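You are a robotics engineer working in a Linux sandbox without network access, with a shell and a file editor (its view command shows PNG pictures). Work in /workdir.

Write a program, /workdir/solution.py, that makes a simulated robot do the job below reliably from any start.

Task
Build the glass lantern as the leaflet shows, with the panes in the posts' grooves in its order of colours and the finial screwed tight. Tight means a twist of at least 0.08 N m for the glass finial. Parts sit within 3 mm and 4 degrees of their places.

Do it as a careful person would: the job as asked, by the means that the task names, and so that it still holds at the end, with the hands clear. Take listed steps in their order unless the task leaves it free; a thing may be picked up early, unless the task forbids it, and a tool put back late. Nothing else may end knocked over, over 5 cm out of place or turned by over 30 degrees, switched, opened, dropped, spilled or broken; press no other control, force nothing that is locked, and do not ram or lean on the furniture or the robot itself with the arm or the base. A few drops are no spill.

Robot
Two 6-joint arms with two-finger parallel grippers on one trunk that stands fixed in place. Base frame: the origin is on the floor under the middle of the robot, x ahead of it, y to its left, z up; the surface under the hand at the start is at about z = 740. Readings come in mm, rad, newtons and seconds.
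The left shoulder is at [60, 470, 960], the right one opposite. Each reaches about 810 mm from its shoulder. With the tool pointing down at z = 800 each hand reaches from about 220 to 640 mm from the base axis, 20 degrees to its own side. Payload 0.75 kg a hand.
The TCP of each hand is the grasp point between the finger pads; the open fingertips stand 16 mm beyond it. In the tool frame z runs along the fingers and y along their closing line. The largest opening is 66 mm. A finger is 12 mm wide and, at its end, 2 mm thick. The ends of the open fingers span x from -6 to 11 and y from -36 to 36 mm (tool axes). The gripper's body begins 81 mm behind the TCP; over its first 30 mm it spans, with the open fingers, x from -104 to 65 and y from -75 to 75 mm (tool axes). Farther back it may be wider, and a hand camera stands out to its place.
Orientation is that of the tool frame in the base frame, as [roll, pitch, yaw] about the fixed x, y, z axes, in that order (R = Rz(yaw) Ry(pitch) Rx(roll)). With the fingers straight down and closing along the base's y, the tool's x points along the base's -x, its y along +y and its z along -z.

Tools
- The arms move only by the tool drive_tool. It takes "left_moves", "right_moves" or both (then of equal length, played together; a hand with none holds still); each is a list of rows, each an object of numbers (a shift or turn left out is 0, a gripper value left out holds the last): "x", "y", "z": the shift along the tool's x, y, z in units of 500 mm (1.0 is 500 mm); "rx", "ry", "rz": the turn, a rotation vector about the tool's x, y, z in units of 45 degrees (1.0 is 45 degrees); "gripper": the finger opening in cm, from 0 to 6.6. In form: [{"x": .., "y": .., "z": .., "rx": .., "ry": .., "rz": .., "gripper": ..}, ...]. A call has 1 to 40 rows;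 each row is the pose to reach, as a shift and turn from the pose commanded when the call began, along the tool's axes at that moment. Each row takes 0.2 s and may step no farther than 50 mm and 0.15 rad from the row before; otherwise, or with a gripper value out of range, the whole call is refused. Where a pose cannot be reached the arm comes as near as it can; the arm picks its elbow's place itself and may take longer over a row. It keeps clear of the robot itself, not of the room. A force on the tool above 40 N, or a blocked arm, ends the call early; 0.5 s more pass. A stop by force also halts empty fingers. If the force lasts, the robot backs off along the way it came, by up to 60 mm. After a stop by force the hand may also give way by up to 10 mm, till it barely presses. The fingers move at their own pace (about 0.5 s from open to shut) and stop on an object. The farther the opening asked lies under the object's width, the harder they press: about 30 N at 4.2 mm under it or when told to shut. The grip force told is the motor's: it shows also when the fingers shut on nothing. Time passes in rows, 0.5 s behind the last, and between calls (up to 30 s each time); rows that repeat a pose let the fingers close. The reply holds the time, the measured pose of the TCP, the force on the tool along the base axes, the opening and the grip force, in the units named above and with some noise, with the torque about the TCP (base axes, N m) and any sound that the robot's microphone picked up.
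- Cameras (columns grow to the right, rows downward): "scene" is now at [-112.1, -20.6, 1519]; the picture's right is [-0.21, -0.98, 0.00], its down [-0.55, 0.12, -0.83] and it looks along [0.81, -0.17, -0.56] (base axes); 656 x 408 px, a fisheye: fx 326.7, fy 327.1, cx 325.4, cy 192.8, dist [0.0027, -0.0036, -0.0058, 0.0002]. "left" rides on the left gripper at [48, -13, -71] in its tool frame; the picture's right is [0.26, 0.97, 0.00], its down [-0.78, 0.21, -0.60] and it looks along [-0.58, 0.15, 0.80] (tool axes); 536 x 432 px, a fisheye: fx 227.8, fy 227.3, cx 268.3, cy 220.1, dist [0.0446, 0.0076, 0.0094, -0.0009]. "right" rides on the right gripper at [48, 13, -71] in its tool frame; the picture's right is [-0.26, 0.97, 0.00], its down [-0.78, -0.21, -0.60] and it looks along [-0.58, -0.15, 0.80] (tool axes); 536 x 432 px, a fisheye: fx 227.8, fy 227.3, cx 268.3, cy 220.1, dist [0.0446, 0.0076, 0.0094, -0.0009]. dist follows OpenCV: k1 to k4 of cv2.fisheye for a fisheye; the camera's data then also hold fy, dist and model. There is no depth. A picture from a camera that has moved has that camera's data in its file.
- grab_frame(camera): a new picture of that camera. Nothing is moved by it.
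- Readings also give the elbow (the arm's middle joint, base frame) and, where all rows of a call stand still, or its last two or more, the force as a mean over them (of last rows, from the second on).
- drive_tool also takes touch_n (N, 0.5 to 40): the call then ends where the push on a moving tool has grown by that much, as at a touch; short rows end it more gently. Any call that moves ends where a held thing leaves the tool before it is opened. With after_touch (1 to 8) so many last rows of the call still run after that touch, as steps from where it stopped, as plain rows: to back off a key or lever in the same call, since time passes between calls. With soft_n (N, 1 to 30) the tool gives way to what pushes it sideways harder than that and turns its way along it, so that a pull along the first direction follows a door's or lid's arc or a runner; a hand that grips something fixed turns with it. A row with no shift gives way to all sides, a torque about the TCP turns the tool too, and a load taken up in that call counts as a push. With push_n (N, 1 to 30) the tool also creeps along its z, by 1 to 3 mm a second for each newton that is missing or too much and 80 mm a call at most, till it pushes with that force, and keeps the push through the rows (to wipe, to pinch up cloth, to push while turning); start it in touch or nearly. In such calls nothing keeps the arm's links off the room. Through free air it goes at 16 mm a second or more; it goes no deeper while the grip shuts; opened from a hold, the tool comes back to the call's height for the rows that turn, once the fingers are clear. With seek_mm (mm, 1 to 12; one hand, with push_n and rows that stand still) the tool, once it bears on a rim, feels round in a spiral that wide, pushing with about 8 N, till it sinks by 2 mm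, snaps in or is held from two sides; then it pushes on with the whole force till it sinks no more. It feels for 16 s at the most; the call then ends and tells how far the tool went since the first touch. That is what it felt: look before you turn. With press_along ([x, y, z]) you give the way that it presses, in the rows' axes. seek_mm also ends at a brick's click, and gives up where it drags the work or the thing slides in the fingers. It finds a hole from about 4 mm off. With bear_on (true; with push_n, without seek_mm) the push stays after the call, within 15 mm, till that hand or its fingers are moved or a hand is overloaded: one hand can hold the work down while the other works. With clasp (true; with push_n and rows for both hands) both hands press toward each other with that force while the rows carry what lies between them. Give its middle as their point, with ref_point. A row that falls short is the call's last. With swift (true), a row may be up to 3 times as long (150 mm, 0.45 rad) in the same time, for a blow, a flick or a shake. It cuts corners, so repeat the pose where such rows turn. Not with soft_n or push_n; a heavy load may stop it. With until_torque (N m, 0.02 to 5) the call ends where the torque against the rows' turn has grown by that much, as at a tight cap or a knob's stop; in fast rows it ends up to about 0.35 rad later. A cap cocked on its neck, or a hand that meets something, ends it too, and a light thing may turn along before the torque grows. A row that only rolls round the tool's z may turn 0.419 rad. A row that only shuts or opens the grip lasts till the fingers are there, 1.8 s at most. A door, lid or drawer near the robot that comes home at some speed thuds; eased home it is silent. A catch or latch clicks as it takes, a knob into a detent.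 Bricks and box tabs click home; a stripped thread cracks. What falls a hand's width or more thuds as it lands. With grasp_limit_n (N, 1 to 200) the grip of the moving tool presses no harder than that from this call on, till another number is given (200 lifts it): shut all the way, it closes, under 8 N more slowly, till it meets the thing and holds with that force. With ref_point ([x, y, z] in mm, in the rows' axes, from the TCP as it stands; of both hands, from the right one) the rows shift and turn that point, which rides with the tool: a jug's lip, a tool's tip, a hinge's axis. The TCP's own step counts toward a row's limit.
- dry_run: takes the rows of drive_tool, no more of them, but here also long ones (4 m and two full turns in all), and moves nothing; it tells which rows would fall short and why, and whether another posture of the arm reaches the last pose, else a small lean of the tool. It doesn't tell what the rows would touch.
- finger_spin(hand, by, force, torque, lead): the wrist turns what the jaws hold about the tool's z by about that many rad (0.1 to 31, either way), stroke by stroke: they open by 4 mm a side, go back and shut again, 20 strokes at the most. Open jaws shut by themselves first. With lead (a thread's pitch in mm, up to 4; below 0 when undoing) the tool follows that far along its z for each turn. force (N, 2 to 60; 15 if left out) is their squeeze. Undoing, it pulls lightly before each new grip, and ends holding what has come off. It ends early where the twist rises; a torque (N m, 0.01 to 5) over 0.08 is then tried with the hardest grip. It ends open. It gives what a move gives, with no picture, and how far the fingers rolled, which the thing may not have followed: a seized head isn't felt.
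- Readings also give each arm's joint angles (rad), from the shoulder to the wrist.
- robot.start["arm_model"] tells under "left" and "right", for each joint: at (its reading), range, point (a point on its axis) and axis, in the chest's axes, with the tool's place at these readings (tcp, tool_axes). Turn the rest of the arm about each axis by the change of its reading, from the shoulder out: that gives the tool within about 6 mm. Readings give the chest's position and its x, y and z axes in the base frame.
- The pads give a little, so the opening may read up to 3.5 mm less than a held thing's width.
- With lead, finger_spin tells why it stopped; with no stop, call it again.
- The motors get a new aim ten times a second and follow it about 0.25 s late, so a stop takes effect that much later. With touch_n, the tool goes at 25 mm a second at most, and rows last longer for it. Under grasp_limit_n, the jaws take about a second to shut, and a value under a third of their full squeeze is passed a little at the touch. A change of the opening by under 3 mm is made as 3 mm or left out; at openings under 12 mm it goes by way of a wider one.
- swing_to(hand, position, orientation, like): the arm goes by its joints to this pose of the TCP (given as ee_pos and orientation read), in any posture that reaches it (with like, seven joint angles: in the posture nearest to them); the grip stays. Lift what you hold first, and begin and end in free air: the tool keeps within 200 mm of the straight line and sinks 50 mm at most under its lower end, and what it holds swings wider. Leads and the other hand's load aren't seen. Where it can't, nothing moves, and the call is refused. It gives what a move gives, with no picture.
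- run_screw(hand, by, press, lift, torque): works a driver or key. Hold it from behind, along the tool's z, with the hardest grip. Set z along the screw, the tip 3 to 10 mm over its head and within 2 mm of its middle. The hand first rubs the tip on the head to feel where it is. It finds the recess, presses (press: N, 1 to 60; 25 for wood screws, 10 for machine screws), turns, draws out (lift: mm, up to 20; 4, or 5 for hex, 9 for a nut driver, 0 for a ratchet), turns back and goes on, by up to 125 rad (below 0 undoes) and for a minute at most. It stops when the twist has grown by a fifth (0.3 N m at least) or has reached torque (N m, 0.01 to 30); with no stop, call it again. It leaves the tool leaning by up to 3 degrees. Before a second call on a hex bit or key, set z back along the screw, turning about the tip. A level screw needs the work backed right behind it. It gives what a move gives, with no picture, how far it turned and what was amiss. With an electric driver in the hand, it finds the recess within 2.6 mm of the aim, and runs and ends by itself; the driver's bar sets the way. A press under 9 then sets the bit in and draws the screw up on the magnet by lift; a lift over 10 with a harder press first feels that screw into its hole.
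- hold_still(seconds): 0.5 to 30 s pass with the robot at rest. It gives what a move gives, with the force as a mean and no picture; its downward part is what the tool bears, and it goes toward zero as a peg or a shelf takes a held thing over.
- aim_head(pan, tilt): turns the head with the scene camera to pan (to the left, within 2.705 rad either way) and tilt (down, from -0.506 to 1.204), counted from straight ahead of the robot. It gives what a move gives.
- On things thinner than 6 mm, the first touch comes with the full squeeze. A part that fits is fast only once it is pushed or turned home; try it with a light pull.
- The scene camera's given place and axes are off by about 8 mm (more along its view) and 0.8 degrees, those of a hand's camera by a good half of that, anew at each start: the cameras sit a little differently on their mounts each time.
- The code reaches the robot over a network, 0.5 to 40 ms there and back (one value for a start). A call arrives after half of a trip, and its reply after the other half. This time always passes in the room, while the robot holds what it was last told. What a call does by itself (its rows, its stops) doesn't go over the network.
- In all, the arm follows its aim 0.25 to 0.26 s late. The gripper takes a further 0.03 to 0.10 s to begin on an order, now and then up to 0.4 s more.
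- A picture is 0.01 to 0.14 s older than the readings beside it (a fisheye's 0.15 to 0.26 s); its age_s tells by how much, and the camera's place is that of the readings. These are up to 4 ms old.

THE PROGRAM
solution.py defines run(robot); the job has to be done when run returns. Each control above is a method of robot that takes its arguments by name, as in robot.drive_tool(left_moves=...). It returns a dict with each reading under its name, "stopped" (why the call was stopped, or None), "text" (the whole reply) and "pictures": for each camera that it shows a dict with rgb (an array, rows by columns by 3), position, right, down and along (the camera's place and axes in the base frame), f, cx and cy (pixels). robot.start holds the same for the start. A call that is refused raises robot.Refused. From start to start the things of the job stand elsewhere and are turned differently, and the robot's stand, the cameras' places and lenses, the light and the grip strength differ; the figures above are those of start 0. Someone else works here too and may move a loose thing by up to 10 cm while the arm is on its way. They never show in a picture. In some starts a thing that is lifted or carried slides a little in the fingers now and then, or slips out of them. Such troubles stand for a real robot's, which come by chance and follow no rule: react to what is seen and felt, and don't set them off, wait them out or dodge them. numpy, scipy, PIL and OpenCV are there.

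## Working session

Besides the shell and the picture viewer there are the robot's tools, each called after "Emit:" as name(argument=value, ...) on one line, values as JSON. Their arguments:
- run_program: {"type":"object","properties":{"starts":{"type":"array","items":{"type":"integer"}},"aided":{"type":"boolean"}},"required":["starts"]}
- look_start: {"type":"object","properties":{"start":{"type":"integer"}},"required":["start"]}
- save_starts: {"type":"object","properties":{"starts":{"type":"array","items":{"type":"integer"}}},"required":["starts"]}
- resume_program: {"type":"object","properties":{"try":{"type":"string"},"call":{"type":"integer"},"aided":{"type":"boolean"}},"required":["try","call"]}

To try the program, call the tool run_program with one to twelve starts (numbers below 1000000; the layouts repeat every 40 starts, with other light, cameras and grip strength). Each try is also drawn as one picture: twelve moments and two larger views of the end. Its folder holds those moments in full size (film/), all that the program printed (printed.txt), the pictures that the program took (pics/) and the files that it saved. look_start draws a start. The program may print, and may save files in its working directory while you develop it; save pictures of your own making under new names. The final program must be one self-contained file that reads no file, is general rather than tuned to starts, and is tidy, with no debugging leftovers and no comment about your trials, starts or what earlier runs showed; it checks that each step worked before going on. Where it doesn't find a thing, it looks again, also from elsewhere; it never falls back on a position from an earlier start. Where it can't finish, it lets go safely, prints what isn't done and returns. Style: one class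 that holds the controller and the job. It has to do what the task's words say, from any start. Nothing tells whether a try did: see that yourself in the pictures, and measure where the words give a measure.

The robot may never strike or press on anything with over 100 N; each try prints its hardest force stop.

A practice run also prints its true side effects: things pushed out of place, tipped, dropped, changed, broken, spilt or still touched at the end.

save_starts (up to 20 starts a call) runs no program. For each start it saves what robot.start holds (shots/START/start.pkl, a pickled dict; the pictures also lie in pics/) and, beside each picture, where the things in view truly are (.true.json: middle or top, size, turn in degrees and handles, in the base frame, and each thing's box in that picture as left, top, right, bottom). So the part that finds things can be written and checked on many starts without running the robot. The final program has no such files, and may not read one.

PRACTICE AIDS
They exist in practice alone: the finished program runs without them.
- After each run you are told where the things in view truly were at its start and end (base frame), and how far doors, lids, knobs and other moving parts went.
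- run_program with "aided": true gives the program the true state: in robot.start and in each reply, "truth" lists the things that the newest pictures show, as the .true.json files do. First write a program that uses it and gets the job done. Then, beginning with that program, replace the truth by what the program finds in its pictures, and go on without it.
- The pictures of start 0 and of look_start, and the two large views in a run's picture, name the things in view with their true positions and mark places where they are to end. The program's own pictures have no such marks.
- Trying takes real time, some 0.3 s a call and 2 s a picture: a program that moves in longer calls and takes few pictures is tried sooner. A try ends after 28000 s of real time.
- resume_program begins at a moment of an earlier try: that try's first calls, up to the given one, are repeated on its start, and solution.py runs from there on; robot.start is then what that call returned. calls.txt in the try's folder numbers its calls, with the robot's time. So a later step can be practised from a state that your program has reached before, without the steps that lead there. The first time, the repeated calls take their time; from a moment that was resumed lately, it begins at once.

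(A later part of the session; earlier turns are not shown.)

```bash
cd /workdir; cat src/a_head* src/b_state*
```

```text
"""Builds the glass lantern: tea light, four posts, four panes, roof and finial.

The arms are soft and read some degrees off, so one Kalman filter holds the pose of every
part together with the errors of joints and cameras.  It is fed by fitting edge models of
the parts to the pictures.  The last millimetre of each fit is found by touch.
Units: mm, rad, N.  Poses are 4x4 matrices; a part's origin is the middle of its foot.
"""
from collections import Counter
from contextlib import contextmanager
from functools import cache
from itertools import permutations, product
from types import SimpleNamespace

import cv2
import numpy as np
from scipy.spatial import ConvexHull
from scipy.spatial.transform import Rotation

SIDE = {"left": 1, "right": -1}
TOOLS = [f"{hand} tool" for hand in SIDE]
TABLE = 740.0
QUARTER = np.pi / 2

# The arms: link lengths, joint limits with a reserve, how far each joint sags and sticks, and N mm per rad.
SHOULDER, UPPER_ARM, FOREARM, HAND = (60.0, 470.0, 960.0), (59.5, 0.0, 300.0), 300.0, 199.8
JOINT_LOW = np.array([-2.0, -1.5, 0.38, -2.7, 0.18, -2.95])
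JOINT_HIGH = np.array([2.4, 1.2, 2.9, 2.7, 2.15, 2.95])
SAG = np.array([0.0, 0.020, 0.009, 0.0, 0.0, 0.0])
STICK = np.array([0.0045, 0.012, 0.006, 0.0015, 0.0015, 0.0035])
STIFFNESS = np.array([80e3, 230e3, 170e3, 85e3, 100e3, 25e3])
OPEN = 66.0
PAD, LOW_PAD = (2.5, 0.0, 8.0), (3.0, 0.0, 12.0)
# Outer corners of the gripper; each must stay ahead of the robot's own body or above it.
BULK = np.array([(x, side * y, z, 1.0) for x, y in ((-104, 30), (35, 75)) for side in (1, -1) for z in (-81, -131)])
BODY_FRONT, BODY_TOP = 195.0, 835.0

# Edges of one finger that its own camera sees (tool axes, y from the pad).
FINGER_EDGES = np.array([
    [[6.1, 0.17, 16.86], [-0.35, 0.04, 16.58]], [[-3.08, 0.41, 13.1], [-24.94, 6.37, -48.7]],
    [[8.22, 3.3, 14.78], [17.74, 22.78, -31.64]], [[9.08, 6.48, -40.32], [6.63, 4.29, -25.24]],
    [[11.2, 6.74, -44.32], [17.4, 7.38, -50.85]], [[14.31, 7.75, -55.22], [6.66, 7.72, -55.23]]])

# The parts.
PLINTH_HEIGHT, SOCKET, TENON, POST_LENGTH = 24.0, 43.0, 14.0, 129.0
PANE_WIDTH, PANE_HEIGHT, SKIRT, BOSS, STUD = 77.0, 113.0, 8.0, 43.0, 8.0
# The finial: its height on the roof when home, the thread's length, the twist to reach (N m), half a wrist stroke.
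FINIAL_HOME, THREAD, TWIST, STROKE = 45.5, 6.5, 0.15, 2.8
POSTS = [f"post {i}" for i in range(4)]
PANES = [f"pane {i}" for i in range(4)]
LARGE, SMALL = ("plinth", "roof", "pane stand", "post stand"), ("tea light", "finial")
LOOSE = ("roof", "tea light", "finial")
# Places on the table that are kept free, and for what.
PLACES = {"site": "plinth", "stand's home": "pane stand", "stand's goal": "pane stand"}
# How a part may come to rest after a fall: the height of what it is on, and its tilt.
RESTS = {"finial": ((0, 1.15), (0, QUARTER), (0, np.pi)), "tea light": ((PLINTH_HEIGHT, 0), (0, QUARTER)),
         "post": ((8, 0), (8, 0.4), (0, 1.35), (0, QUARTER)), "pane": ((6, 0), (PLINTH_HEIGHT, 0)), "roof": ((135, 0),)}
# The leaflet: colours round the lantern, anticlockwise from above, and the order of fitting.
AROUND = ("teal", "yellow", "red", "blue")
FITTING = ("blue", "red", "yellow", "teal")

# Colours against the table's white, as logs: brightness, red / green, green / blue; mean and spread.
COLOURS = {
    "walnut": ((-0.85, 0.27, 0.24), (0.25, 0.08, 0.10)),
    "oak": ((-0.60, 0.23, 0.40), (0.35, 0.09, 0.14)),
    "pine": ((-0.35, 0.17, 0.30), (0.25, 0.07, 0.10)),
    "slate": ((-1.15, 0.00, -0.02), (0.30, 0.07, 0.08)),
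    "ivory": ((0.08, 0.04, 0.08), (0.10, 0.04, 0.05)),
    "flame": ((-0.35, 0.22, 0.70), (0.35, 0.15, 0.40)),
    "brass": ((-0.70, 0.22, 0.85), (0.70, 0.12, 0.35)),
    "yellow": ((-0.50, 0.21, 0.85), (0.35, 0.12, 0.25)),
    "red": ((-1.15, 0.90, 0.42), (0.40, 0.35, 0.25)),
    "blue": ((-0.75, -0.22, -0.55), (0.40, 0.20, 0.30)),
    "teal": ((-0.55, -0.70, 0.03), (0.45, 0.35, 0.13)),
}


class Setback(Exception):
    """A step did not work."""


def frame(p=(0, 0, 0), turn=(0, 0, 0)):
    """Pose from a position and a rotation vector; both may be stacked."""
    p, turn = np.broadcast_arrays(np.asarray(p, float), np.asarray(turn, float))
    m = np.zeros(p.shape[:-1] + (4, 4))
    m[..., :3, :3], m[..., :3, 3], m[..., 3, 3] = Rotation.from_rotvec(turn.copy()).as_matrix(), p, 1
    return m


def upright(x=0.0, y=0.0, z=0.0, yaw=0.0):
    """Level pose from a position and a heading, or a stack of them."""
    x, y, z, yaw = np.broadcast_arrays(x, y, z, yaw)
    return frame(np.stack([x, y, z], -1), yaw[..., None] * np.array([0.0, 0.0, 1.0]))


def twist(v):
    return frame(v[..., :3], v[..., 3:])


def untwist(m):
    return np.r_[m[:3, 3], Rotation.from_matrix(m[:3, :3]).as_rotvec()]


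def inv(m):
    return np.linalg.inv(m)


def carry(m, points):
    return points @ np.swapaxes(m[..., :3, :3], -1, -2) + m[..., None, :3, 3]


def adjoint(m):
    out = np.zeros((6, 6))
    out[:3, :3] = out[3:, 3:] = m[:3, :3]
    out[:3, 3:] = np.cross(m[:3, 3], m[:3, :3].T).T
    return out


def spin(axis, angle):
    """Rotation matrix about x, y or z (0, 1, 2)."""
    i, j, m = (axis + 1) % 3, (axis + 2) % 3, np.eye(3)
    m[i, i] = m[j, j] = np.cos(angle)
    m[j, i], m[i, j] = np.sin(angle), -np.sin(angle)
    return m


def heading(m):
    return np.arctan2(m[1, 0], m[0, 0])


def wrap(angle, period=2 * np.pi):
    return (angle + period / 2) % period - period / 2


def forward(hand, q):
    """Tool pose, and a point on and the direction of each joint's axis."""
    s, r, p = -SIDE[hand], np.eye(3), np.multiply(SHOULDER, (1, SIDE[hand], 1))
    links = ((2, s, (0, 0, 0)), (1, 1, UPPER_ARM), (1, 1, (0, 0, FOREARM)),
             (2, s, (0, 0, 0)), (1, 1, (0, 0, 0)), (2, s, (0, 0, HAND)))
    points, axes, tool = [], [], np.eye(4)
    for angle, (axis, sign, link) in zip(q, links):
        points.append(p)
        axes.append(sign * r[:, axis])
        r = r @ spin(axis, sign * angle)
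        p = p + r @ link
    tool[:3, :3], tool[:3, 3] = r, p
    return tool, np.array(points), np.array(axes)


def inverse(hand, tool):
    """Joint angles (elbow up) for a tool pose, or for a stack of them; out of reach the arm is stretched."""
    s, upper, bend = -SIDE[hand], np.hypot(UPPER_ARM[0], UPPER_ARM[2]), np.arctan2(UPPER_ARM[0], UPPER_ARM[2])
    x, y, z = (tool[..., :3, 3] - HAND * tool[..., :3, 2] - np.multiply(SHOULDER, (1, SIDE[hand], 1))).T
    elbow = np.arccos(np.clip((x * x + y * y + z * z - upper ** 2 - FOREARM ** 2) / (2 * upper * FOREARM), -1, 1))
    waist = np.arctan2(y, x)
    lift = np.arctan2(np.hypot(x, y), z) - np.arctan2(FOREARM * np.sin(elbow), upper + FOREARM * np.cos(elbow))
    a, b, c = (tool[..., i, :3].T for i in range(3))
    a, b = np.cos(waist) * a + np.sin(waist) * b, np.cos(waist) * b - np.sin(waist) * a
    a, c = np.cos(lift + elbow) * a - np.sin(lift + elbow) * c, np.sin(lift + elbow) * a + np.cos(lift + elbow) * c
    return np.array([s * waist, lift - bend, elbow + bend, s * np.arctan2(b[2], a[2]),
                     np.arccos(np.clip(c[2], -1, 1)), s * np.arctan2(c[1], -c[0])]).T


def mount(hand):
    """Where a hand's camera is meant to sit on the tool."""
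    s, m = SIDE[hand], frame((48, -13 * SIDE[hand], -70.5))
    axes = [[0.2555 * s, -0.7755, -0.578], [0.967, 0.2055 * s, 0.153 * s], [0.0, -0.5975, 0.802]]
    m[:3, :3] = Rotation.from_matrix(axes).as_matrix()
    return m


def square(hx, hy, z, x=0.0, y=0.0):
    return np.array([(x + hx, y + hy, z), (x - hx, y + hy, z), (x - hx, y - hy, z), (x + hx, y - hy, z)], float)


def circle(r, z):
    a = np.arange(32) * np.pi / 16
    return np.c_[r * np.cos(a), r * np.sin(a), np.full(32, z)]


def grid(*axes):
    return np.array(list(product(*axes)), float)


def rim(corners):
    """The edges round a polygon."""
    return np.stack([corners, np.roll(corners, 1, 0)], 1)


def walls(low, high):
    """The edges of a block between two polygons."""
    return np.r_[rim(low), rim(high), np.stack([low, high], 1)]


def solid(*corners):
    """Convex body: its corners, and its faces as rows (normal, offset)."""
    corners = np.concatenate(corners)
    hull = ConvexHull(corners)
    return SimpleNamespace(corners=corners[hull.vertices], faces=np.unique(hull.equations.round(4), axis=0))


def placed(body, m):
    normals = body.faces[:, :3] @ m[:3, :3].T
    return SimpleNamespace(corners=carry(m, body.corners), faces=np.c_[normals, body.faces[:, 3] - normals @ m[:3, 3]])


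def along(edges, weights, count):
    """Points spread over edges in proportion to their weights, and the edges' directions there."""
    ends = np.cumsum(weights)
    at = (np.arange(count) + 0.5) * ends[-1] / count
    i = np.searchsorted(ends, at)
    run = edges[i, 1] - edges[i, 0]
    return edges[i, 1] - run * ((ends[i] - at) / weights[i])[:, None], run / np.linalg.norm(run, axis=1)[:, None]


def shape(edges, solids, paint, outlines=(), period=2 * np.pi):
    """A part's model.  Paint maps colours to points in the part; outlines are its round bodies."""
    edges = np.concatenate(edges)
    lengths = np.linalg.norm(edges[:, 1] - edges[:, 0], axis=1)
    cloud = np.concatenate([along(edges, lengths, int(lengths.sum() / 6))[0]] + [s.corners for s in solids])
    return SimpleNamespace(edges=edges, solids=solids, paint=paint, outlines=outlines, period=period, cloud=cloud,
                           half=np.ptp(cloud, axis=0) / 2, middle=upright(z=cloud[:, 2].max() / 2))


def resting(model, floor, tilt):
    """A part's pose with this tilt, over a point of the table, with its lowest point this high."""
    tilted = frame(turn=(0, tilt, 0)) @ inv(model.middle)
    return upright(z=TABLE + floor - carry(tilted, model.cloud)[:, 2].min()) @ tilted


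def block(hx, hy, height, paint):
    low, high = square(hx, hy, 0), square(hx, hy, height)
    return shape([walls(low, high)], [solid(low, high)], paint, period=np.pi)


def make_shapes():
    h = PLINTH_HEIGHT
    low, high = square(64, 64, 0), square(64, 64, h)
    sockets = [rim(square(5.9, 5.9, h, x, y)) for x, y, _ in square(SOCKET, SOCKET, 0)]
    ring = [rim(circle(22.4, h + 6)), rim(circle(19.9, h + 6))]
    spots = grid((-54, -27, 0, 27, 54), (-54, -27, 0, 27, 54), (h,))
    plinth = shape([walls(low, high)] + ring + sockets, [solid(low, high)], {"walnut": spots}, period=QUARTER)

    w, g, e = 9.0, 2.7, 4.1
    section = np.array([(w, w), (g, w), (g, e), (-g, e), (-g, w), (-w, w), (-w, -w),
                        (w, -w), (w, -g), (e, -g), (e, g), (w, g)])
    foot, top = (np.c_[section, np.full(12, z)] for z in (TENON, POST_LENGTH))
    tenon, shoulder = (square(5.1, 5.1, 0), square(5.1, 5.1, TENON)), square(w, w, TENON)
    post = shape([rim(top), rim(shoulder), np.stack([foot, top], 1)[[0, 1, 4, 5, 6, 7, 8, 11]], walls(*tenon)],
                 [solid(shoulder, square(w, w, POST_LENGTH)), solid(*tenon)],
                 {"oak": np.r_[grid((-7, 7), (-7, 7), (50, 90, 127)), grid((0,), (0,), (3, 5, 7, 9))]})

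    hem, low, high = square(55.4, 55.4, 0), square(58, 58, SKIRT), square(58, 58, 11)
    flat, boss = square(39.7, 39.7, 23.6), solid(circle(15.9, 23.6), circle(15.9, BOSS))
    roof = shape([rim(hem), walls(low, high), rim(flat), rim(circle(15.9, BOSS))],
                 [solid(hem, hem + (0, 0, SKIRT)), solid(low, high), solid(square(52, 52, 11), flat), boss,
                  solid(square(2, 2, BOSS), square(2, 2, BOSS + STUD))],
                 {"slate": grid((-51, -25, 25, 51), (-51, -25, 25, 51), (11,))}, [boss], QUARTER)

    body = solid(circle(19.2, 0), circle(19.2, 18.2))
    light = shape([rim(circle(19.2, 18.2))], [body, solid(square(3, 3, 18), square(2, 2, 38))],
                  {"ivory": circle(14, 18)[::4], "flame": grid((0,), (0,), (24, 27, 30, 33))}, [body], 0)

    knob = solid(circle(9, 9), circle(14, 12.7), circle(14, 22), circle(10, 26), circle(4, 28))
    finial = shape([rim(circle(8.9, 0)), rim(circle(14, 22))], [knob, solid(circle(8.9, 0), circle(8.9, 9))],
                   {"teal": np.r_[circle(9, 20)[::4], [(0, 0, 23)]], "brass": circle(6, 2)[::6]}, [knob], 0)

    return {"plinth": plinth, "post": post, "roof": roof, "tea light": light, "finial": finial,
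            "pane": block(PANE_WIDTH / 2, 2, PANE_HEIGHT, {"glass": grid((-28, 0, 28), (0,), (60, 100))}),
            "post stand": block(110, 35, 22, {"pine": grid((-100, -55, 0, 55, 100), (-26, 26), (22,))}),
            "pane stand": block(108, 60, 26, {"pine": grid((-100, 0, 100), (-53, 0, 53), (26,))})}


@cache
def finger_solids(opening):
    out = []
    for s in (1, -1):
        blade = np.array([(-2, 0, 17), (7.6, 0, 17), (-2, 2.4, 17), (7.6, 2.4, 17), (-26, 6.5, -53), (11, 6.5, -44),
                          (-26, 26, -40), (19, 25, -36), (19, 7, -53)])
        for corners in (blade, grid((-27, 21), (7, 42), (-38, -81))):
            out.append(solid((corners + (0, opening / 2, 0)) * (1, s, 1)))
    return out


@cache
def gripper_solids(hand, opening):
    rail, bracket = solid(grid((-35, 35), (-75, 75), (-81, -125))), solid(grid((-104, 40), (-30, 30), (-81, -150)))
    camera = solid(carry(mount(hand), grid((-14, 14), (-14, 14), (-22, 4))))
    return finger_solids(opening) + [rail, bracket, camera]


def leaning(tilt):
    """The tool pointing down and this much toward +x, with its camera on the low side."""
    return frame(turn=np.multiply.outer(np.pi - np.asarray(tilt), (0, 1, 0)))


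def grasps(height, width, headings, tilts, best, shifts=0, pad=PAD):
    """Ways to take a part at this height, shifted from its middle for each tilt: tool poses in its frame, and costs."""
    turn, tilt = grid(np.arange(headings) * 2 * np.pi / headings, tilts).T
    poses = upright(z=height, yaw=turn) @ upright(np.resize(shifts, len(tilt))) @ leaning(tilt) @ inv(frame(pad))
    return SimpleNamespace(poses=poses, cost=0.6 * np.square(tilt - best), width=width,
                           opening=min(width + 20, OPEN) if width else OPEN)


def is_poised(tools):
    """Which tool poses come from above, with the fingers closing level and the gripper's body off the table."""
    return (tools[..., 2, 2] < 0) & (np.abs(tools[..., 2, :2] + (0.07, 0)) < (0.74, 0.3)).all(-1)


def worth(ease, options):
    """How good grasps are that leave the joints this much ease; -1 if out of reach."""
    return np.where(ease > 0.03, np.minimum(ease, 3 * ease - 0.3) - options.cost, -1)


def loss(score):
    return np.square(0.55 - score)


def held_at(options, places):
    """The same grasps about each of several places in a part."""
    return SimpleNamespace(poses=(places[:, None] @ options.poses).reshape(-1, 4, 4),
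                           cost=np.tile(options.cost, len(places)), width=options.width, opening=options.opening)


def pickups(heights, width, headings):
    """Ways to take a fallen part: square to its axis, at one of these heights and with any lean."""
    tilts = np.arange(0.45, 2.6, 0.075)
    options = grasps(0, width, headings, np.r_[tilts, -tilts], 0, pad=LOW_PAD)
    options.opening = width + 14
    return held_at(options, upright(z=heights))


def make_grasps():
    tilts = np.array([0, 0.15, 0.3, 0.45, 0.6, 0.68, 0.75, 0.83, 0.9])
    return {"plinth": grasps(PLINTH_HEIGHT + 4, 45, 12, tilts, 0.1, pad=(4, 0, 14)),
            "tea light": grasps(16, 38, 24, tilts, 0.1, pad=(3, 0, 10)),
            "post": grasps(POST_LENGTH - 21, 18, 4, tilts, 0.2),
            "pane": grasps(PANE_HEIGHT - 17, 4, 2, tilts[:8], 0.15, np.maximum(50 * tilts[:8] - 27, 0)),
            "roof": grasps(36, 32, 12, tilts, 0.1),
            "finial": grasps(18, 28, 24, tilts, 0.0, pad=(2, 0, 11)),
            "fallen post": pickups((82, 108, 56, 30), 18, 4),
            "fallen tea light": pickups((11,), 38, 12),
            "fallen finial": pickups((17,), 28, 12),
            "raising": grasps(POST_LENGTH - 21, 18, 4, tilts[4:], 0.6, pad=LOW_PAD),
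            "screwing": grasps(17, 28, 24, (0,), 0.0, pad=(0, 0, 8)),
            "pulling": grasps(55, 4, 1, tilts[3:7], 0.5, -22),
            "pushing": grasps(13, 0, 1, tilts[2:7], 0.4, -5, pad=(-2, 0, 17))}


QUARTERS = upright(yaw=np.arange(4) * QUARTER)
# The ways round that a post can fill the same room.
POST_WAYS = np.r_[QUARTERS, frame((0, 0, POST_LENGTH + TENON), (0, np.pi, 0)) @ QUARTERS]
# Where the parts belong, in the plinth's frame.
POST_SEATS = QUARTERS @ upright(-SOCKET, -SOCKET, PLINTH_HEIGHT - TENON)
PANE_SEATS = (QUARTERS[:, None] @ upright(0, -SOCKET, PLINTH_HEIGHT) @ QUARTERS[::2]).reshape(8, 4, 4)
ROOF_SEATS = QUARTERS @ upright(z=PLINTH_HEIGHT - TENON + POST_LENGTH - SKIRT)
LIGHT_SEATS = upright(z=PLINTH_HEIGHT, yaw=np.arange(12) * np.pi / 6)
FINIAL_SEATS = LIGHT_SEATS @ upright(z=ROOF_SEATS[0, 2, 3] + FINIAL_HOME - PLINTH_HEIGHT)
# Close fits: their depth, the part's half diagonal, and how it is worked in.
FITS = {"post": SimpleNamespace(depth=TENON, radius=7.3, tilt=0.24, off=-3, on=1, push=1.6, caught=1.5),
        "tea light": SimpleNamespace(depth=6, radius=19.2, tilt=0.1, off=-3, on=1, push=1.6, caught=1.2),
        "roof": SimpleNamespace(depth=SKIRT, radius=76, tilt=0.05, off=5, on=-4, push=0, caught=0)}
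SEATS = {"roof": ROOF_SEATS, "tea light": LIGHT_SEATS, "finial": FINIAL_SEATS}


def project(view, points):
    """Fisheye picture coordinates of points in the camera's axes."""
    r = np.hypot(points[..., 0], points[..., 1]) + 1e-9
    t = np.arctan2(r, points[..., 2])
    k, t2 = view.dist, t * t
    d = t * (1 + t2 * (k[0] + t2 * (k[1] + t2 * (k[2] + t2 * k[3])))) / r
    return points[..., :2] * d[..., None] * view.focal + view.centre


def pixels(view, uv):
    """Row and column of each picture point, held within the picture."""
    uv = np.clip(uv + 0.5, 0, np.array(view.open.shape[::-1]) - 1).astype(int)
    return uv[..., 1], uv[..., 0]


def exposed(eye, points, solids):
    """The points in a body that none of its other solids hides."""
    for body in solids:
        within = (points @ body.faces[:, :3].T + body.faces[:, 3]).max(1) < 0.3
        points = points[within | ~hidden(eye, points, [body], -0.3)]
    return points


def hidden(eye, points, solids, grown):
    """Which points lie behind or in one of the solids, each grown by that much."""
    out, rays = np.zeros(len(points), bool), points - eye
    for body in solids:
        slope = rays @ body.faces[:, :3].T + 1e-12
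        t = (grown - body.faces[:, 3] - body.faces[:, :3] @ eye) / slope
        out |= np.where(slope < 0, t, 0).max(1).clip(0) < np.where(slope > 0, t, 1).min(1).clip(None, 1)
    return out


class LanternBuilder:
    """The controller and the job."""

    def __init__(self, robot):
        self.robot, self.reading = robot, robot.start
        self.random = np.random.default_rng(0)
        self.shapes, self.grasps = make_shapes(), make_grasps()
        self.nodes, self.cov = {}, np.zeros((0, 0))
        self.joints, self.aim, self.opening, self.casts = {}, {}, {}, {}
        self.doubtful, self.seated, self.held = {}, set(), None
        self.front, self.turn, self.moves = None, 0, Counter()
        self.add("head", None, np.eye(4), (0, 0, 0, 0, 0, 0))
        self.add("scene", "head", np.eye(4), (6, 6, 10, 0.012, 0.012, 0.012))
        for hand in SIDE:
            self.add(f"{hand} shoulder", None, np.eye(4), (4, 4, 3, 0.001, 0.001, 0))
            self.add(f"{hand} arm", f"{hand} shoulder", np.eye(4), (0.02, 0.015, 0.015, 0.05, 0.03, 0.03))
            self.nodes[f"{hand} arm"].offset = np.zeros(6)
            self.add(f"{hand} tool", f"{hand} arm", np.eye(4), (0, 0, 0, 0, 0, 0))
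            self.add(hand, f"{hand} tool", mount(hand), (3, 3, 5, 0.006, 0.006, 0.006))
        self.take(robot.start)

    # ------------------------------------------------------------------ what is known

    def add(self, name, parent, pose, sigma, kind=None):
        """Enters a frame, whose pose is relative to its parent, with six uncertainties."""
        slot = slice(len(self.cov), len(self.cov) + 6)
        self.cov = np.pad(self.cov, (0, 6))
        self.nodes[name] = SimpleNamespace(parent=parent, pose=pose, slot=slot, offset=None, colour=None,
                                           kind=kind, shape=self.shapes.get(kind), found=False, visited=[])
        self.loosen(name, sigma)

    def loosen(self, name, sigma):
        slot = self.nodes[name].slot
        self.cov[slot, slot] += np.diag(np.square(sigma) + 1e-12)

    def reset(self, name, parent, pose, sigma):
        """Forgets what was known about a frame."""
        node = self.nodes[name]
        node.parent, node.pose = parent, pose
        self.cov[node.slot], self.cov[:, node.slot] = 0, 0
        self.loosen(name, sigma)

    def pose(self, name):
        if name is None:
            return np.eye(4)
        return self.pose(self.nodes[name].parent) @ self.nodes[name].pose

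    def between(self, base, name):
        return inv(self.pose(base)) @ self.pose(name)

    def sensitivity(self, base, name):
        """How the errors in the filter move a frame, in its own axes, against another."""
        out = np.zeros((6, len(self.cov)))
        for link, sign in ((name, 1), (base, -1)):
            while link is not None:
                node = self.nodes[link]
                if node.offset is None:
                    out[:, node.slot] += sign * adjoint(self.pose(link))
                else:
                    hand = link.split()[0]
                    _, points, axes = forward(hand, self.joints[hand] + node.offset)
                    out[:, node.slot] += sign * adjoint(self.pose(node.parent)) @ np.c_[np.cross(points, axes), axes].T
                link = node.parent
        return adjoint(inv(self.pose(name))) @ out

    def doubt(self, base, name):
        g = self.sensitivity(base, name)
        return g @ self.cov @ g.T

    def observe(self, base, name, pose, sigma):
        """Takes in that one frame has this pose in another."""
        shift = untwist(inv(self.between(base, name)) @ pose)
        self.correct(self.sensitivity(base, name), shift, np.diag(np.square(sigma)))

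    def correct(self, g, shift, noise):
        """The filter's update for a measured shift, to which the errors contribute by g."""
        gain = self.cov @ g.T @ np.linalg.inv(g @ self.cov @ g.T + noise)
        change, keep = gain @ shift, np.eye(len(self.cov)) - gain @ g
        self.cov = keep @ self.cov @ keep.T + gain @ noise @ gain.T
        for node in self.nodes.values():
            if node.offset is None:
                node.pose = node.pose @ twist(change[node.slot])
            else:
                node.offset += change[node.slot]
        self.place_arms()

    def attach(self, name, parent):
        """Lets a part ride with another frame from now on."""
        node, step = self.nodes[name], np.eye(len(self.cov))
        step[node.slot] = self.sensitivity(parent, name)
        node.pose, node.parent = self.between(parent, name), parent
        self.cov = step @ self.cov @ step.T

    def slacken(self, name, play):
        """Allows for a part having slid by about so much.  In a hand it stays midway between the pads, square to them."""
        node = self.nodes[name]
        self.loosen(name, np.multiply(play, (1, 1, 1, 0.012, 0.012, 0.012)))
        if node.parent in TOOLS:
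            closing, middle = node.pose[1, :3], carry(inv(node.pose), np.array([PAD])) * (0, 0, 1)
            face = np.cross((0, 0, 1), closing.round())
            slopes = np.array([np.r_[closing, np.cross(middle[0], closing)], np.r_[0, 0, 0, np.cross(face, closing)]])
            self.correct(slopes @ self.sensitivity(node.parent, name), [-carry(node.pose, middle)[0, 1], -face @ closing],
                         np.diag(np.square((0.3, 0.009 if name in POSTS + PANES else 1e3))))

    def family(self, name):
        """A part and all that stand in it."""
        return [name] + [m for n, node in self.nodes.items() if node.parent == name for m in self.family(n)]

    @contextmanager
    def imagine(self, name, pose):
        """Lets a part be elsewhere for the length of a thought."""
        node = self.nodes[name]
        kept, node.pose = node.pose, pose
        try:
            yield
        finally:
            node.pose = kept

    def is_fallen(self, name):
        return self.pose(name)[2, 2] < 0.85

    def parts(self, without=()):
        return [n for n, node in self.nodes.items() if node.found and n not in without]

    def place_arms(self):
        for hand in SIDE:
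            node = self.nodes[f"{hand} arm"]
            node.pose = forward(hand, self.joints[hand] + node.offset)[0]

    def take(self, reply):
        """Takes in the robot's readings.  An arm that has moved has new play in its joints."""
        self.reading = reply
        for hand in SIDE:
            tool = frame(reply[f"{hand}_ee_pos"], Rotation.from_euler("xyz", reply[f"{hand}_orientation"]).as_rotvec())
            q = inverse(hand, tool)
            travel = np.abs(q - self.joints.get(hand, q + 1)).max()
            self.joints[hand], self.opening[hand] = q, reply[f"{hand}_grip_width"]
            if travel > 0.003:
                self.reset(f"{hand} tool", f"{hand} arm", np.eye(4), (0.5, 0.5, 0.5, 0.002, 0.002, 0.002))
                self.loosen(f"{hand} arm", np.full(6, 0.0007 * min(1.0, travel) ** 0.5))
        self.place_arms()
        return reply

    def solids(self, names):
        return [placed(body, self.pose(n)) for n in names for body in self.nodes[n].shape.solids]

    def robot_solids(self, camera):
        """What of the robot can block a camera's sight."""
        out = []
        for hand in SIDE:
            tool = self.pose(f"{hand} tool")
            out += [placed(body, tool) for body in finger_solids(self.opening[hand])]
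            if hand != camera:
                out += [placed(body, tool) for body in gripper_solids(hand, OPEN)[-3:]]
                _, points, _ = forward(hand, self.joints[hand])
                cube, spine = grid((-45, 45), (-45, 45), (-45, 45)), [*points[1:4], tool[:3, 3] - 130 * tool[:3, 2]]
                out += [solid(a + cube, b + cube) for a, b in zip(spine, spine[1:])]
        return out
```

```bash
cd /workdir; cat src/c_vision*
```

```text
    # ------------------------------------------------------------------ seeing

    def picture(self, camera):
        """A new picture, with maps of its colours and of the distance to edges of eight directions."""
        data = self.robot.grab_frame(camera=camera)["pictures"][camera]
        if camera == "scene":
            axes = Rotation.from_matrix(np.c_[data["right"], data["down"], data["along"]])
            self.nodes["head"].pose = frame(data["position"], axes.as_rotvec())
        rgb = cv2.GaussianBlur(np.asarray(data["rgb"], np.float32), (0, 0), 0.6)
        view = SimpleNamespace(camera=camera, dist=data["dist"], focal=np.array([data["f"], data["fy"]]),
                               centre=np.array([data["cx"], data["cy"]]), pose=self.pose(camera),
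                               rgb=rgb, robot=self.robot_solids(camera))
        rows, columns = np.mgrid[:rgb.shape[0], :rgb.shape[1]]
        view.open = np.hypot(columns - data["cx"], rows - data["cy"]) < 1.13 * data["f"]
        view.open[:4], view.open[-4:], view.open[:, :4], view.open[:, -4:] = False, False, False, False

        dx, dy = (cv2.Sobel(100 * np.log(rgb + 30), cv2.CV_32F, *d) for d in ((1, 0), (0, 1)))
        edge = cv2.Canny(dx.astype(np.int16), dy.astype(np.int16), 20, 36, L2gradient=True) > 0
        normal = 0.5 * np.arctan2(2 * (dx * dy).sum(2), (dx * dx - dy * dy).sum(2))
        view.gaps = np.stack([cv2.distanceTransform(
            np.uint8(~(edge & (np.abs(wrap(normal - i * np.pi / 8, np.pi)) < 0.4))), cv2.DIST_L2, 3) for i in range(8)])

        if camera not in self.casts:
            top = grid(np.arange(270, 650, 10), np.arange(-450, 451, 10), (TABLE,))
            at = pixels(view, project(view, carry(inv(view.pose), top)))
            tones = rgb[at][view.open[at]]
            self.casts[camera] = np.median(tones[tones[:, 2] >= np.median(tones[:, 2])], axis=0)
        even = rgb / self.casts[camera]
        plain = rgb[view.open & (even.max(2) < 1.15 * even.min(2))]
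        white = np.median(plain[plain[:, 1] > 0.6 * np.percentile(plain[:, 1], 95)], axis=0)
        logs = np.log((rgb + 4) / white)
        tint = np.dstack([logs.mean(2), logs[..., 0] - logs[..., 1], logs[..., 1] - logs[..., 2]])
        view.colours = {name: 1 / (1 + (np.square((tint - mean) / spread).sum(2) / 4) ** 2)
                        for name, (mean, spread) in COLOURS.items()}
        view.colours["glass"] = np.max([view.colours[c] for c in AROUND], axis=0)
        return view

    def marks(self, view, names, pose, spacing=3.0):
        """Edge points and coloured points of the parts that show if the first has this pose in the camera."""
        eye, back = inv(pose)[:3, 3], inv(self.pose(names[0]))
        edges, paint = [], {}
        for name in names:
            node, m = self.nodes[name], back @ self.pose(name)
            edges.append(carry(m, node.shape.edges))
            for body in node.shape.outlines:
                corners = carry(m, body.corners)
                order = cv2.convexHull(np.float32(project(view, carry(pose, corners))), returnPoints=False)[:, 0]
                edges.append(rim(corners[order]))
            for colour, points in node.shape.paint.items():
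                paint.setdefault(node.colour or colour, []).append(carry(m, points))
        edges = np.concatenate(edges)
        cuts = edges[:, :1] + np.linspace(0, 1, 5)[:, None] * (edges[:, 1:] - edges[:, :1])
        edges = np.stack([cuts[:, :-1], cuts[:, 1:]], 2).reshape(-1, 2, 3)
        ends = project(view, carry(pose, edges))
        lengths = np.linalg.norm(ends[:, 1] - ends[:, 0], axis=1) + 1e-6
        points, runs = along(edges, lengths, int(np.clip(lengths.sum() / spacing, 30, 600)))

        own = [placed(body, back) for body in self.solids(names)]
        to_part = inv(view.pose @ pose)
        others = [placed(body, to_part) for body in self.solids(self.parts(names))]
        robot = [placed(body, to_part) for body in view.robot]

        def shows(p):
            inside = view.open[pixels(view, project(view, carry(pose, p)))]
            return inside & ~hidden(eye, p, others, -0.3) & ~hidden(eye, p, robot, 1.5)

        facing = ~hidden(eye, points, own, -0.3)
        keep = facing & shows(points)
        paint = {colour: exposed(eye, np.concatenate(p), own) for colour, p in paint.items()}
        return SimpleNamespace(points=points[keep], runs=runs[keep], share=keep.sum() / max(facing.sum(), 1),
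                               paint={colour: p[shows(p)] for colour, p in paint.items()})

    def rate(self, view, marks, poses, slack, usable=None):
        """How well each of many poses fits, from 0 to 1, by edges within some pixels and by colour."""
        usable = view.open if usable is None else usable
        hits = count = 0
        for colour, points in marks.paint.items():
            at = pixels(view, project(view, carry(poses, points)))
            hits, count = hits + (view.colours[colour][at] * usable[at]).sum(1), count + usable[at].sum(1)
        by_colour = (hits + 0.15) / (count + 0.5)
        if slack is None:
            return by_colour, count
        step = slice(None, None, 1 + len(marks.points) // 160)
        uv = project(view, carry(poses, marks.points[step]))
        run = project(view, carry(poses, (marks.points + marks.runs)[step])) - uv
        way = np.rint(np.arctan2(run[..., 1], run[..., 0]) * 8 / np.pi + 4).astype(int) % 8
        at = pixels(view, uv)
        by_edges = (usable[at] / (1 + np.square(view.gaps[(way,) + at] / slack))).sum(1) / (usable[at].sum(1) + 2)
        return 0.65 * by_edges + 0.35 * by_colour, count

    def anneal(self, rate, guesses, spread, slack):
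        """Improves a crowd of guesses with ever finer steps; gives them back, the best first."""
        while True:
            scores = rate(guesses, max(slack, 1.2))
            order = np.argsort(-scores)
            if slack < 1.2:
                return guesses[order], scores[order]
            slack, spread, best = slack * 0.55, spread * 0.55, guesses[order[:50]]
            steps = self.random.normal(size=(500, guesses.shape[1])) @ spread.T
            guesses = np.r_[best, np.tile(best, (10, 1)) + steps]

    def edge_offsets(self, view, uv, normals, reach):
        """Pixels along each normal to the nearest clear edge, and that edge's strength."""
        steps = np.arange(-reach - 1.5, reach + 1.51, 0.5)
        profile = 0
        for aside in (-1, 0, 1):
            at = np.float32((uv + aside * normals[:, ::-1] * (-1, 1))[:, None] + steps[:, None] * normals[:, None])
            profile = profile + cv2.remap(view.rgb, at[..., 0], at[..., 1], cv2.INTER_CUBIC) / 3
        profile = 100 * profile / (profile.mean(1, keepdims=True) + 30)
        slope, steps = np.linalg.norm(profile[:, 3:] - profile[:, :-3], axis=2) / 1.5, steps[1:-2] + 0.25
        peaks = np.where((slope[:, 1:-1] >= slope[:, :-2]) & (slope[:, 1:-1] > slope[:, 2:]), slope[:, 1:-1], 0)
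        i, k = (np.sqrt(peaks) * np.exp(-np.square(steps[1:-1] / reach))).argmax(1), np.arange(len(uv))
        a, b, c = slope[k, i], slope[k, i + 1], slope[k, i + 2]
        return steps[i + 1] + np.clip(0.25 * (a - c) / np.minimum(a - 2 * b + c, -1e-6), -0.5, 0.5), peaks[k, i]

    def refine(self, view, marks, prior, doubt, shift):
        """Draws a pose (as a shift from the prior) onto the edges; also gives what the edges tell about it."""
        stiffness = np.linalg.inv(doubt)
        for reach in (3.0, 2.0, 1.5, 1.5):
            pose = prior @ twist(shift)
            uv = project(view, carry(pose, marks.points))
            run = project(view, carry(pose, marks.points + 0.1 * marks.runs)) - uv
            normals = run[:, ::-1] * (-1, 1) / (np.linalg.norm(run, axis=1)[:, None] + 1e-9)
            nudges = np.array([0.01, 0.01, 0.01, 1e-4, 1e-4, 1e-4])
            moved = project(view, carry(pose @ twist(np.diag(nudges)), marks.points)) - uv
            slopes = ((moved * normals).sum(2) / nudges[:, None]).T
            offsets, strength = self.edge_offsets(view, uv, normals, reach)
            trust, step = np.clip((strength - 2.5) / 5, 0, 1), np.zeros(6)
            for _ in range(3):
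                weights = trust / (1 + np.square((offsets - slopes @ step) / (0.45 * reach))) ** 2 / 0.8
                told = slopes.T @ (slopes * weights[:, None])
                step = np.linalg.solve(told + stiffness, slopes.T @ (weights * offsets) - stiffness @ shift)
            shift = shift + step
        return shift, told, np.mean((strength > 3) * np.exp(-np.square(offsets - slopes @ step)))

    def fit(self, view, marks, prior, doubt):
        """The best pose near the prior, or None if too little of the part is in sight."""
        if len(marks.points) < 12:
            return None
        spread = np.linalg.cholesky(doubt)
        stiffness = np.linalg.inv(doubt)
        uv = project(view, carry(np.r_[prior @ twist(spread.T), [prior]], marks.points))
        blur = np.sqrt(np.square(uv[:6] - uv[6]).sum((0, 2)).mean())

        def rate(shifts, slack):
            return self.rate(view, marks, prior @ twist(shifts), slack)[0] - 0.004 * (shifts @ stiffness * shifts).sum(1)

        def settle(start):
            shift, told, quality = self.refine(view, marks, prior, doubt, start)
            colour, count = self.rate(view, marks, (prior @ twist(shift))[None], None)
            colour, surprise = colour[0] if np.any(count) else 0.5, shift @ stiffness @ shift
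            return SimpleNamespace(shift=shift, told=told, quality=quality, colour=colour, surprise=surprise,
                                   score=quality + 0.3 * colour - 0.004 * surprise)

        best = settle(np.zeros(6))
        if blur > 1.0:
            guesses = 1.3 * self.random.normal(size=(int(min(150 * blur, 2000)), 6)) @ spread.T
            starts = list(self.anneal(rate, guesses, 0.8 * spread, 0.5 * blur)[0][[0, 10]])
            lengthwise = best.shift + np.outer(np.linspace(-3, 3, 90), np.eye(6)[2] * np.sqrt(doubt[2, 2]))
            starts.append(lengthwise[rate(lengthwise, 2.0).argmax()])
            best = max([best] + [settle(start) for start in starts], key=lambda f: f.score)
        return best

    def believe(self, view, name, doubt, fit, floor):
        """Puts a fit into the filter, which trusts it no better than the floor (mm)."""
        told = fit.told + 1e-3 * np.linalg.inv(doubt)
        noise = np.linalg.inv(told)
        measured = fit.shift + noise @ np.linalg.solve(doubt, fit.shift)
        g = self.sensitivity(view.camera, name)
        self.correct(g, measured, noise + np.diag(np.square([floor] * 3 + [floor / 100] * 3)))
        view.pose = self.pose(view.camera)

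    def match(self, view, names, floor=0.1, jumped=False):
        """Measures parts as one body.  True if seen, False if missing, None if out of sight."""
        node = self.nodes[names[0]]
        prior, doubt = self.between(view.camera, names[0]), self.doubt(view.camera, names[0])
        marks = self.marks(view, names, prior)
        fit = self.fit(view, marks, prior, doubt) if marks.share > 0.25 or len(marks.points) > 50 else None
        if fit is None:
            return None
        if not jumped and (fit.quality < 0.55 or node.parent in TOOLS):
            jump = self.jump(names[0])
            other = self.fit(view, marks, prior, doubt + jump)
            if other.score > fit.score + 0.04 and other.quality > 0.5:
                self.note("jump", names[0], other.shift, fit.score, other.score)
                node.pose = node.pose @ twist(jump @ np.linalg.solve(doubt + jump, other.shift))
                self.cov[node.slot, node.slot] += jump
                return self.match(view, names, floor, True)
        seen = fit.quality > 0.45 and fit.quality + fit.colour > 0.8 and fit.surprise < 60
        self.report(view, names[0], marks, fit, seen)
        if seen:
            self.believe(view, names[0], doubt, fit, floor)
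        return seen

    def drift(self, name, shift, turn):
        """The doubt about a part that may have been pushed this far.  Unless it lies flat on the table it may also rock."""
        pose, model = self.pose(name), self.nodes[name].shape
        rock = 0.06 * (np.abs(pose[2, :3]).max() < 0.999 or carry(pose, model.cloud)[:, 2].min() > TABLE + 3)
        sigma = (shift, shift, 40 * rock, rock, rock, max(turn * bool(model.period), 2 * rock))
        spread = adjoint(inv(pose) @ upright(*(pose @ model.middle)[:3, 3])) * sigma
        return spread @ spread.T

    def jump(self, name):
        """How far a part may have gone unnoticed: been pushed, slid between the fingers, or rocked in its seat."""
        node = self.nodes[name]
        if node.parent is None:
            return self.drift(name, 6, 0.06)
        if node.parent in TOOLS:
            spread = adjoint(inv(node.pose) @ frame(PAD)) * (3, 0.3, 7, 0.01, 0.08, 0.01)
        else:
            spread = np.diag((1, 1, 2, 0.04, 0.04, 0.04))
        return spread @ spread.T

    def look(self, camera, *wanted):
        """Takes a picture and measures the large things in it, then the wanted parts.  Tells what was seen."""
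        view = self.picture(camera)
        if camera in SIDE and self.doubt(camera, f"{camera} tool")[:3, :3].trace() > 9:
            self.match_fingers(view)
        large = [n for n in LARGE if self.nodes[n].found and self.nodes[n].parent is None]
        if large and self.doubt(camera, large[0])[3:5, 3:5].trace() > 0.01 ** 2:
            self.match(view, [m for n in large for m in self.family(n)], 2.0)
        view.seen = {}
        for name in large:
            whole = name.endswith("stand")
            view.seen[name] = self.match(view, self.family(name) if whole else [name], 1.0 if whole else 0.1)
        for name in wanted:
            if name not in view.seen:
                view.seen[name] = self.match(view, [name])
        return view

    def report(self, *a):
        pass

    def match_fingers(self, view):
        """Measures how the camera sits on its hand, by the fingers in its picture."""
        tool, edges = f"{view.camera} tool", FINGER_EDGES + (0, self.opening[view.camera] / 2, 0)
        edges = np.r_[edges, edges * (1, -1, 1)]
        points, runs = along(edges, np.linalg.norm(edges[:, 1] - edges[:, 0], axis=1), 200)
        marks = SimpleNamespace(points=points, runs=runs, paint={}, share=1)
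        prior, doubt = self.between(view.camera, tool), self.doubt(view.camera, tool)
        fit = self.fit(view, marks, prior, doubt)
        self.report(view, tool, marks, fit, fit.quality > 0.4)
        if fit.quality > 0.4:
            self.believe(view, tool, doubt, fit, 0.4)

    def search(self, name, views, floor=0, tilt=0, near=None):
        """Likely poses of a part that rests this high with this tilt, by several pictures at once."""
        node, names = self.nodes[name], self.family(name)
        rest, back, paint, edges = resting(node.shape, floor, tilt), inv(self.pose(name)), {}, []
        for n in names:
            member, m = self.nodes[n], back @ self.pose(n)
            edges.append(carry(m, member.shape.edges))
            for colour, points in member.shape.paint.items():
                shown = exposed(1000 * rest[2, :3], points, member.shape.solids)
                paint.setdefault(member.colour or colour, []).append(carry(m, shown))
        edges = np.concatenate(edges)
        points, runs = along(edges, np.linalg.norm(edges[:, 1] - edges[:, 0], axis=1), 150 if node.shape.period else 24)
        marks = SimpleNamespace(points=points, runs=runs, paint={c: np.concatenate(p) for c, p in paint.items()})
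        total = sum(len(p) for p in marks.paint.values())
        masks = [self.sight(view, names, TABLE + floor + 18) for view in views]

        def lying(guesses):
            return frame(guesses * (1, 1, 0), guesses * (0, 0, 1)) @ rest

        def rate(guesses, slack):
            poses = lying(guesses)
            rated = [self.rate(v, marks, inv(v.pose) @ poses, slack, m) for v, m in zip(views, masks)]
            return sum(s * n for s, n in rated) / (sum(n for _, n in rated) + 0.3 * total)

        step, turn = (10, 0.2) if node.shape.period else (4, 0.6)
        period = 2 * np.pi if 0 < tilt < np.pi else node.shape.period or turn
        guesses = grid(np.arange(180, 760, step), np.arange(-520, 580, step),
                       heading(self.pose(name)) + np.arange(-period / 2, period / 2, turn))
        if near is not None:
            guesses = guesses[np.linalg.norm(guesses[:, :2] - near, axis=1) < 240]
        scores = np.concatenate([rate(part, None) for part in np.array_split(guesses, 1 + len(guesses) // 4000)])
        guesses, finds = guesses[np.argsort(-scores)], []
        for _ in range(1 if name in LARGE else 4 if near is None else 2):
            finds.append(self.anneal(rate, guesses[:800], np.diag([step, step, 0.75 * turn]), 4.0)[0][0])
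            guesses = guesses[np.linalg.norm(guesses[:, :2] - finds[-1][:2], axis=1) > 35]
        finds = lying(np.array(finds))
        return list((finds[:, None] @ POST_WAYS[:8 if tilt > 1 else 4]).reshape(-1, 4, 4) if name in POSTS else finds)

    def sight(self, view, names, height):
        """Where in a picture neither the robot nor other parts hide what is at this height."""
        covered = np.uint8(~view.open)
        for body in self.solids(self.parts(names)) + view.robot:
            corners = carry(inv(view.pose), np.maximum(body.corners, (-np.inf, -np.inf, height)))
            pairs = corners[:, None] + np.linspace(0, 1, 4)[:, None, None, None] * (corners - corners[:, None])
            ahead = pairs[pairs[..., 2] > 5]
            if len(ahead) and body.corners[:, 2].max() > height:
                cv2.fillConvexPoly(covered, cv2.convexHull(np.int32(project(view, ahead))), 1)
        return cv2.dilate(covered, np.ones((3, 3), np.uint8)) == 0

    def likeness(self, name, views, pose):
        """How well edges and colours show the part in this pose, from 0 to 2, over the pictures that have it in sight."""
        marks = []
        with self.imagine(name, inv(self.pose(self.nodes[name].parent)) @ pose):
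            doubt = self.drift(name, 4, 0.02) + np.diag(np.square((0.1, 0.1, 1, 0.004, 0.004, 0.004)))
            for view in views:
                prior = inv(view.pose) @ pose
                shown = self.marks(view, self.family(name), prior)
                if shown.share > 0.4 and (fit := self.fit(view, shown, prior, doubt)):
                    marks.append(fit.quality + fit.colour)
        return sum(marks) / (len(marks) + 0.05)

    def report_search(self, *a):
        pass

    def enter_parts(self):
        """The parts of the kit, and how posts and panes stand in their stands."""
        for name in ("plinth", "roof", "post stand", "pane stand", "tea light", "finial"):
            self.add(name, None, np.eye(4), np.zeros(6), name)
        for name, x in zip(POSTS, (-82.5, -27.5, 27.5, 82.5)):
            self.add(name, "post stand", upright(x, 0, 8), (0.7, 0.7, 0.2, 0.012, 0.012, 0.03), "post")
            self.nodes[name].notches = np.zeros(4)
        for name, (x, y, _) in zip(PANES, square(55.5, 39, 0)):
            self.add(name, "pane stand", upright(x, y, 6), (1.5, 1.0, 0.2, 0.03, 0.003, 0.015), "pane")
        for name, kind in PLACES.items():
            self.add(name, None, np.eye(4), np.zeros(6), kind)
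```

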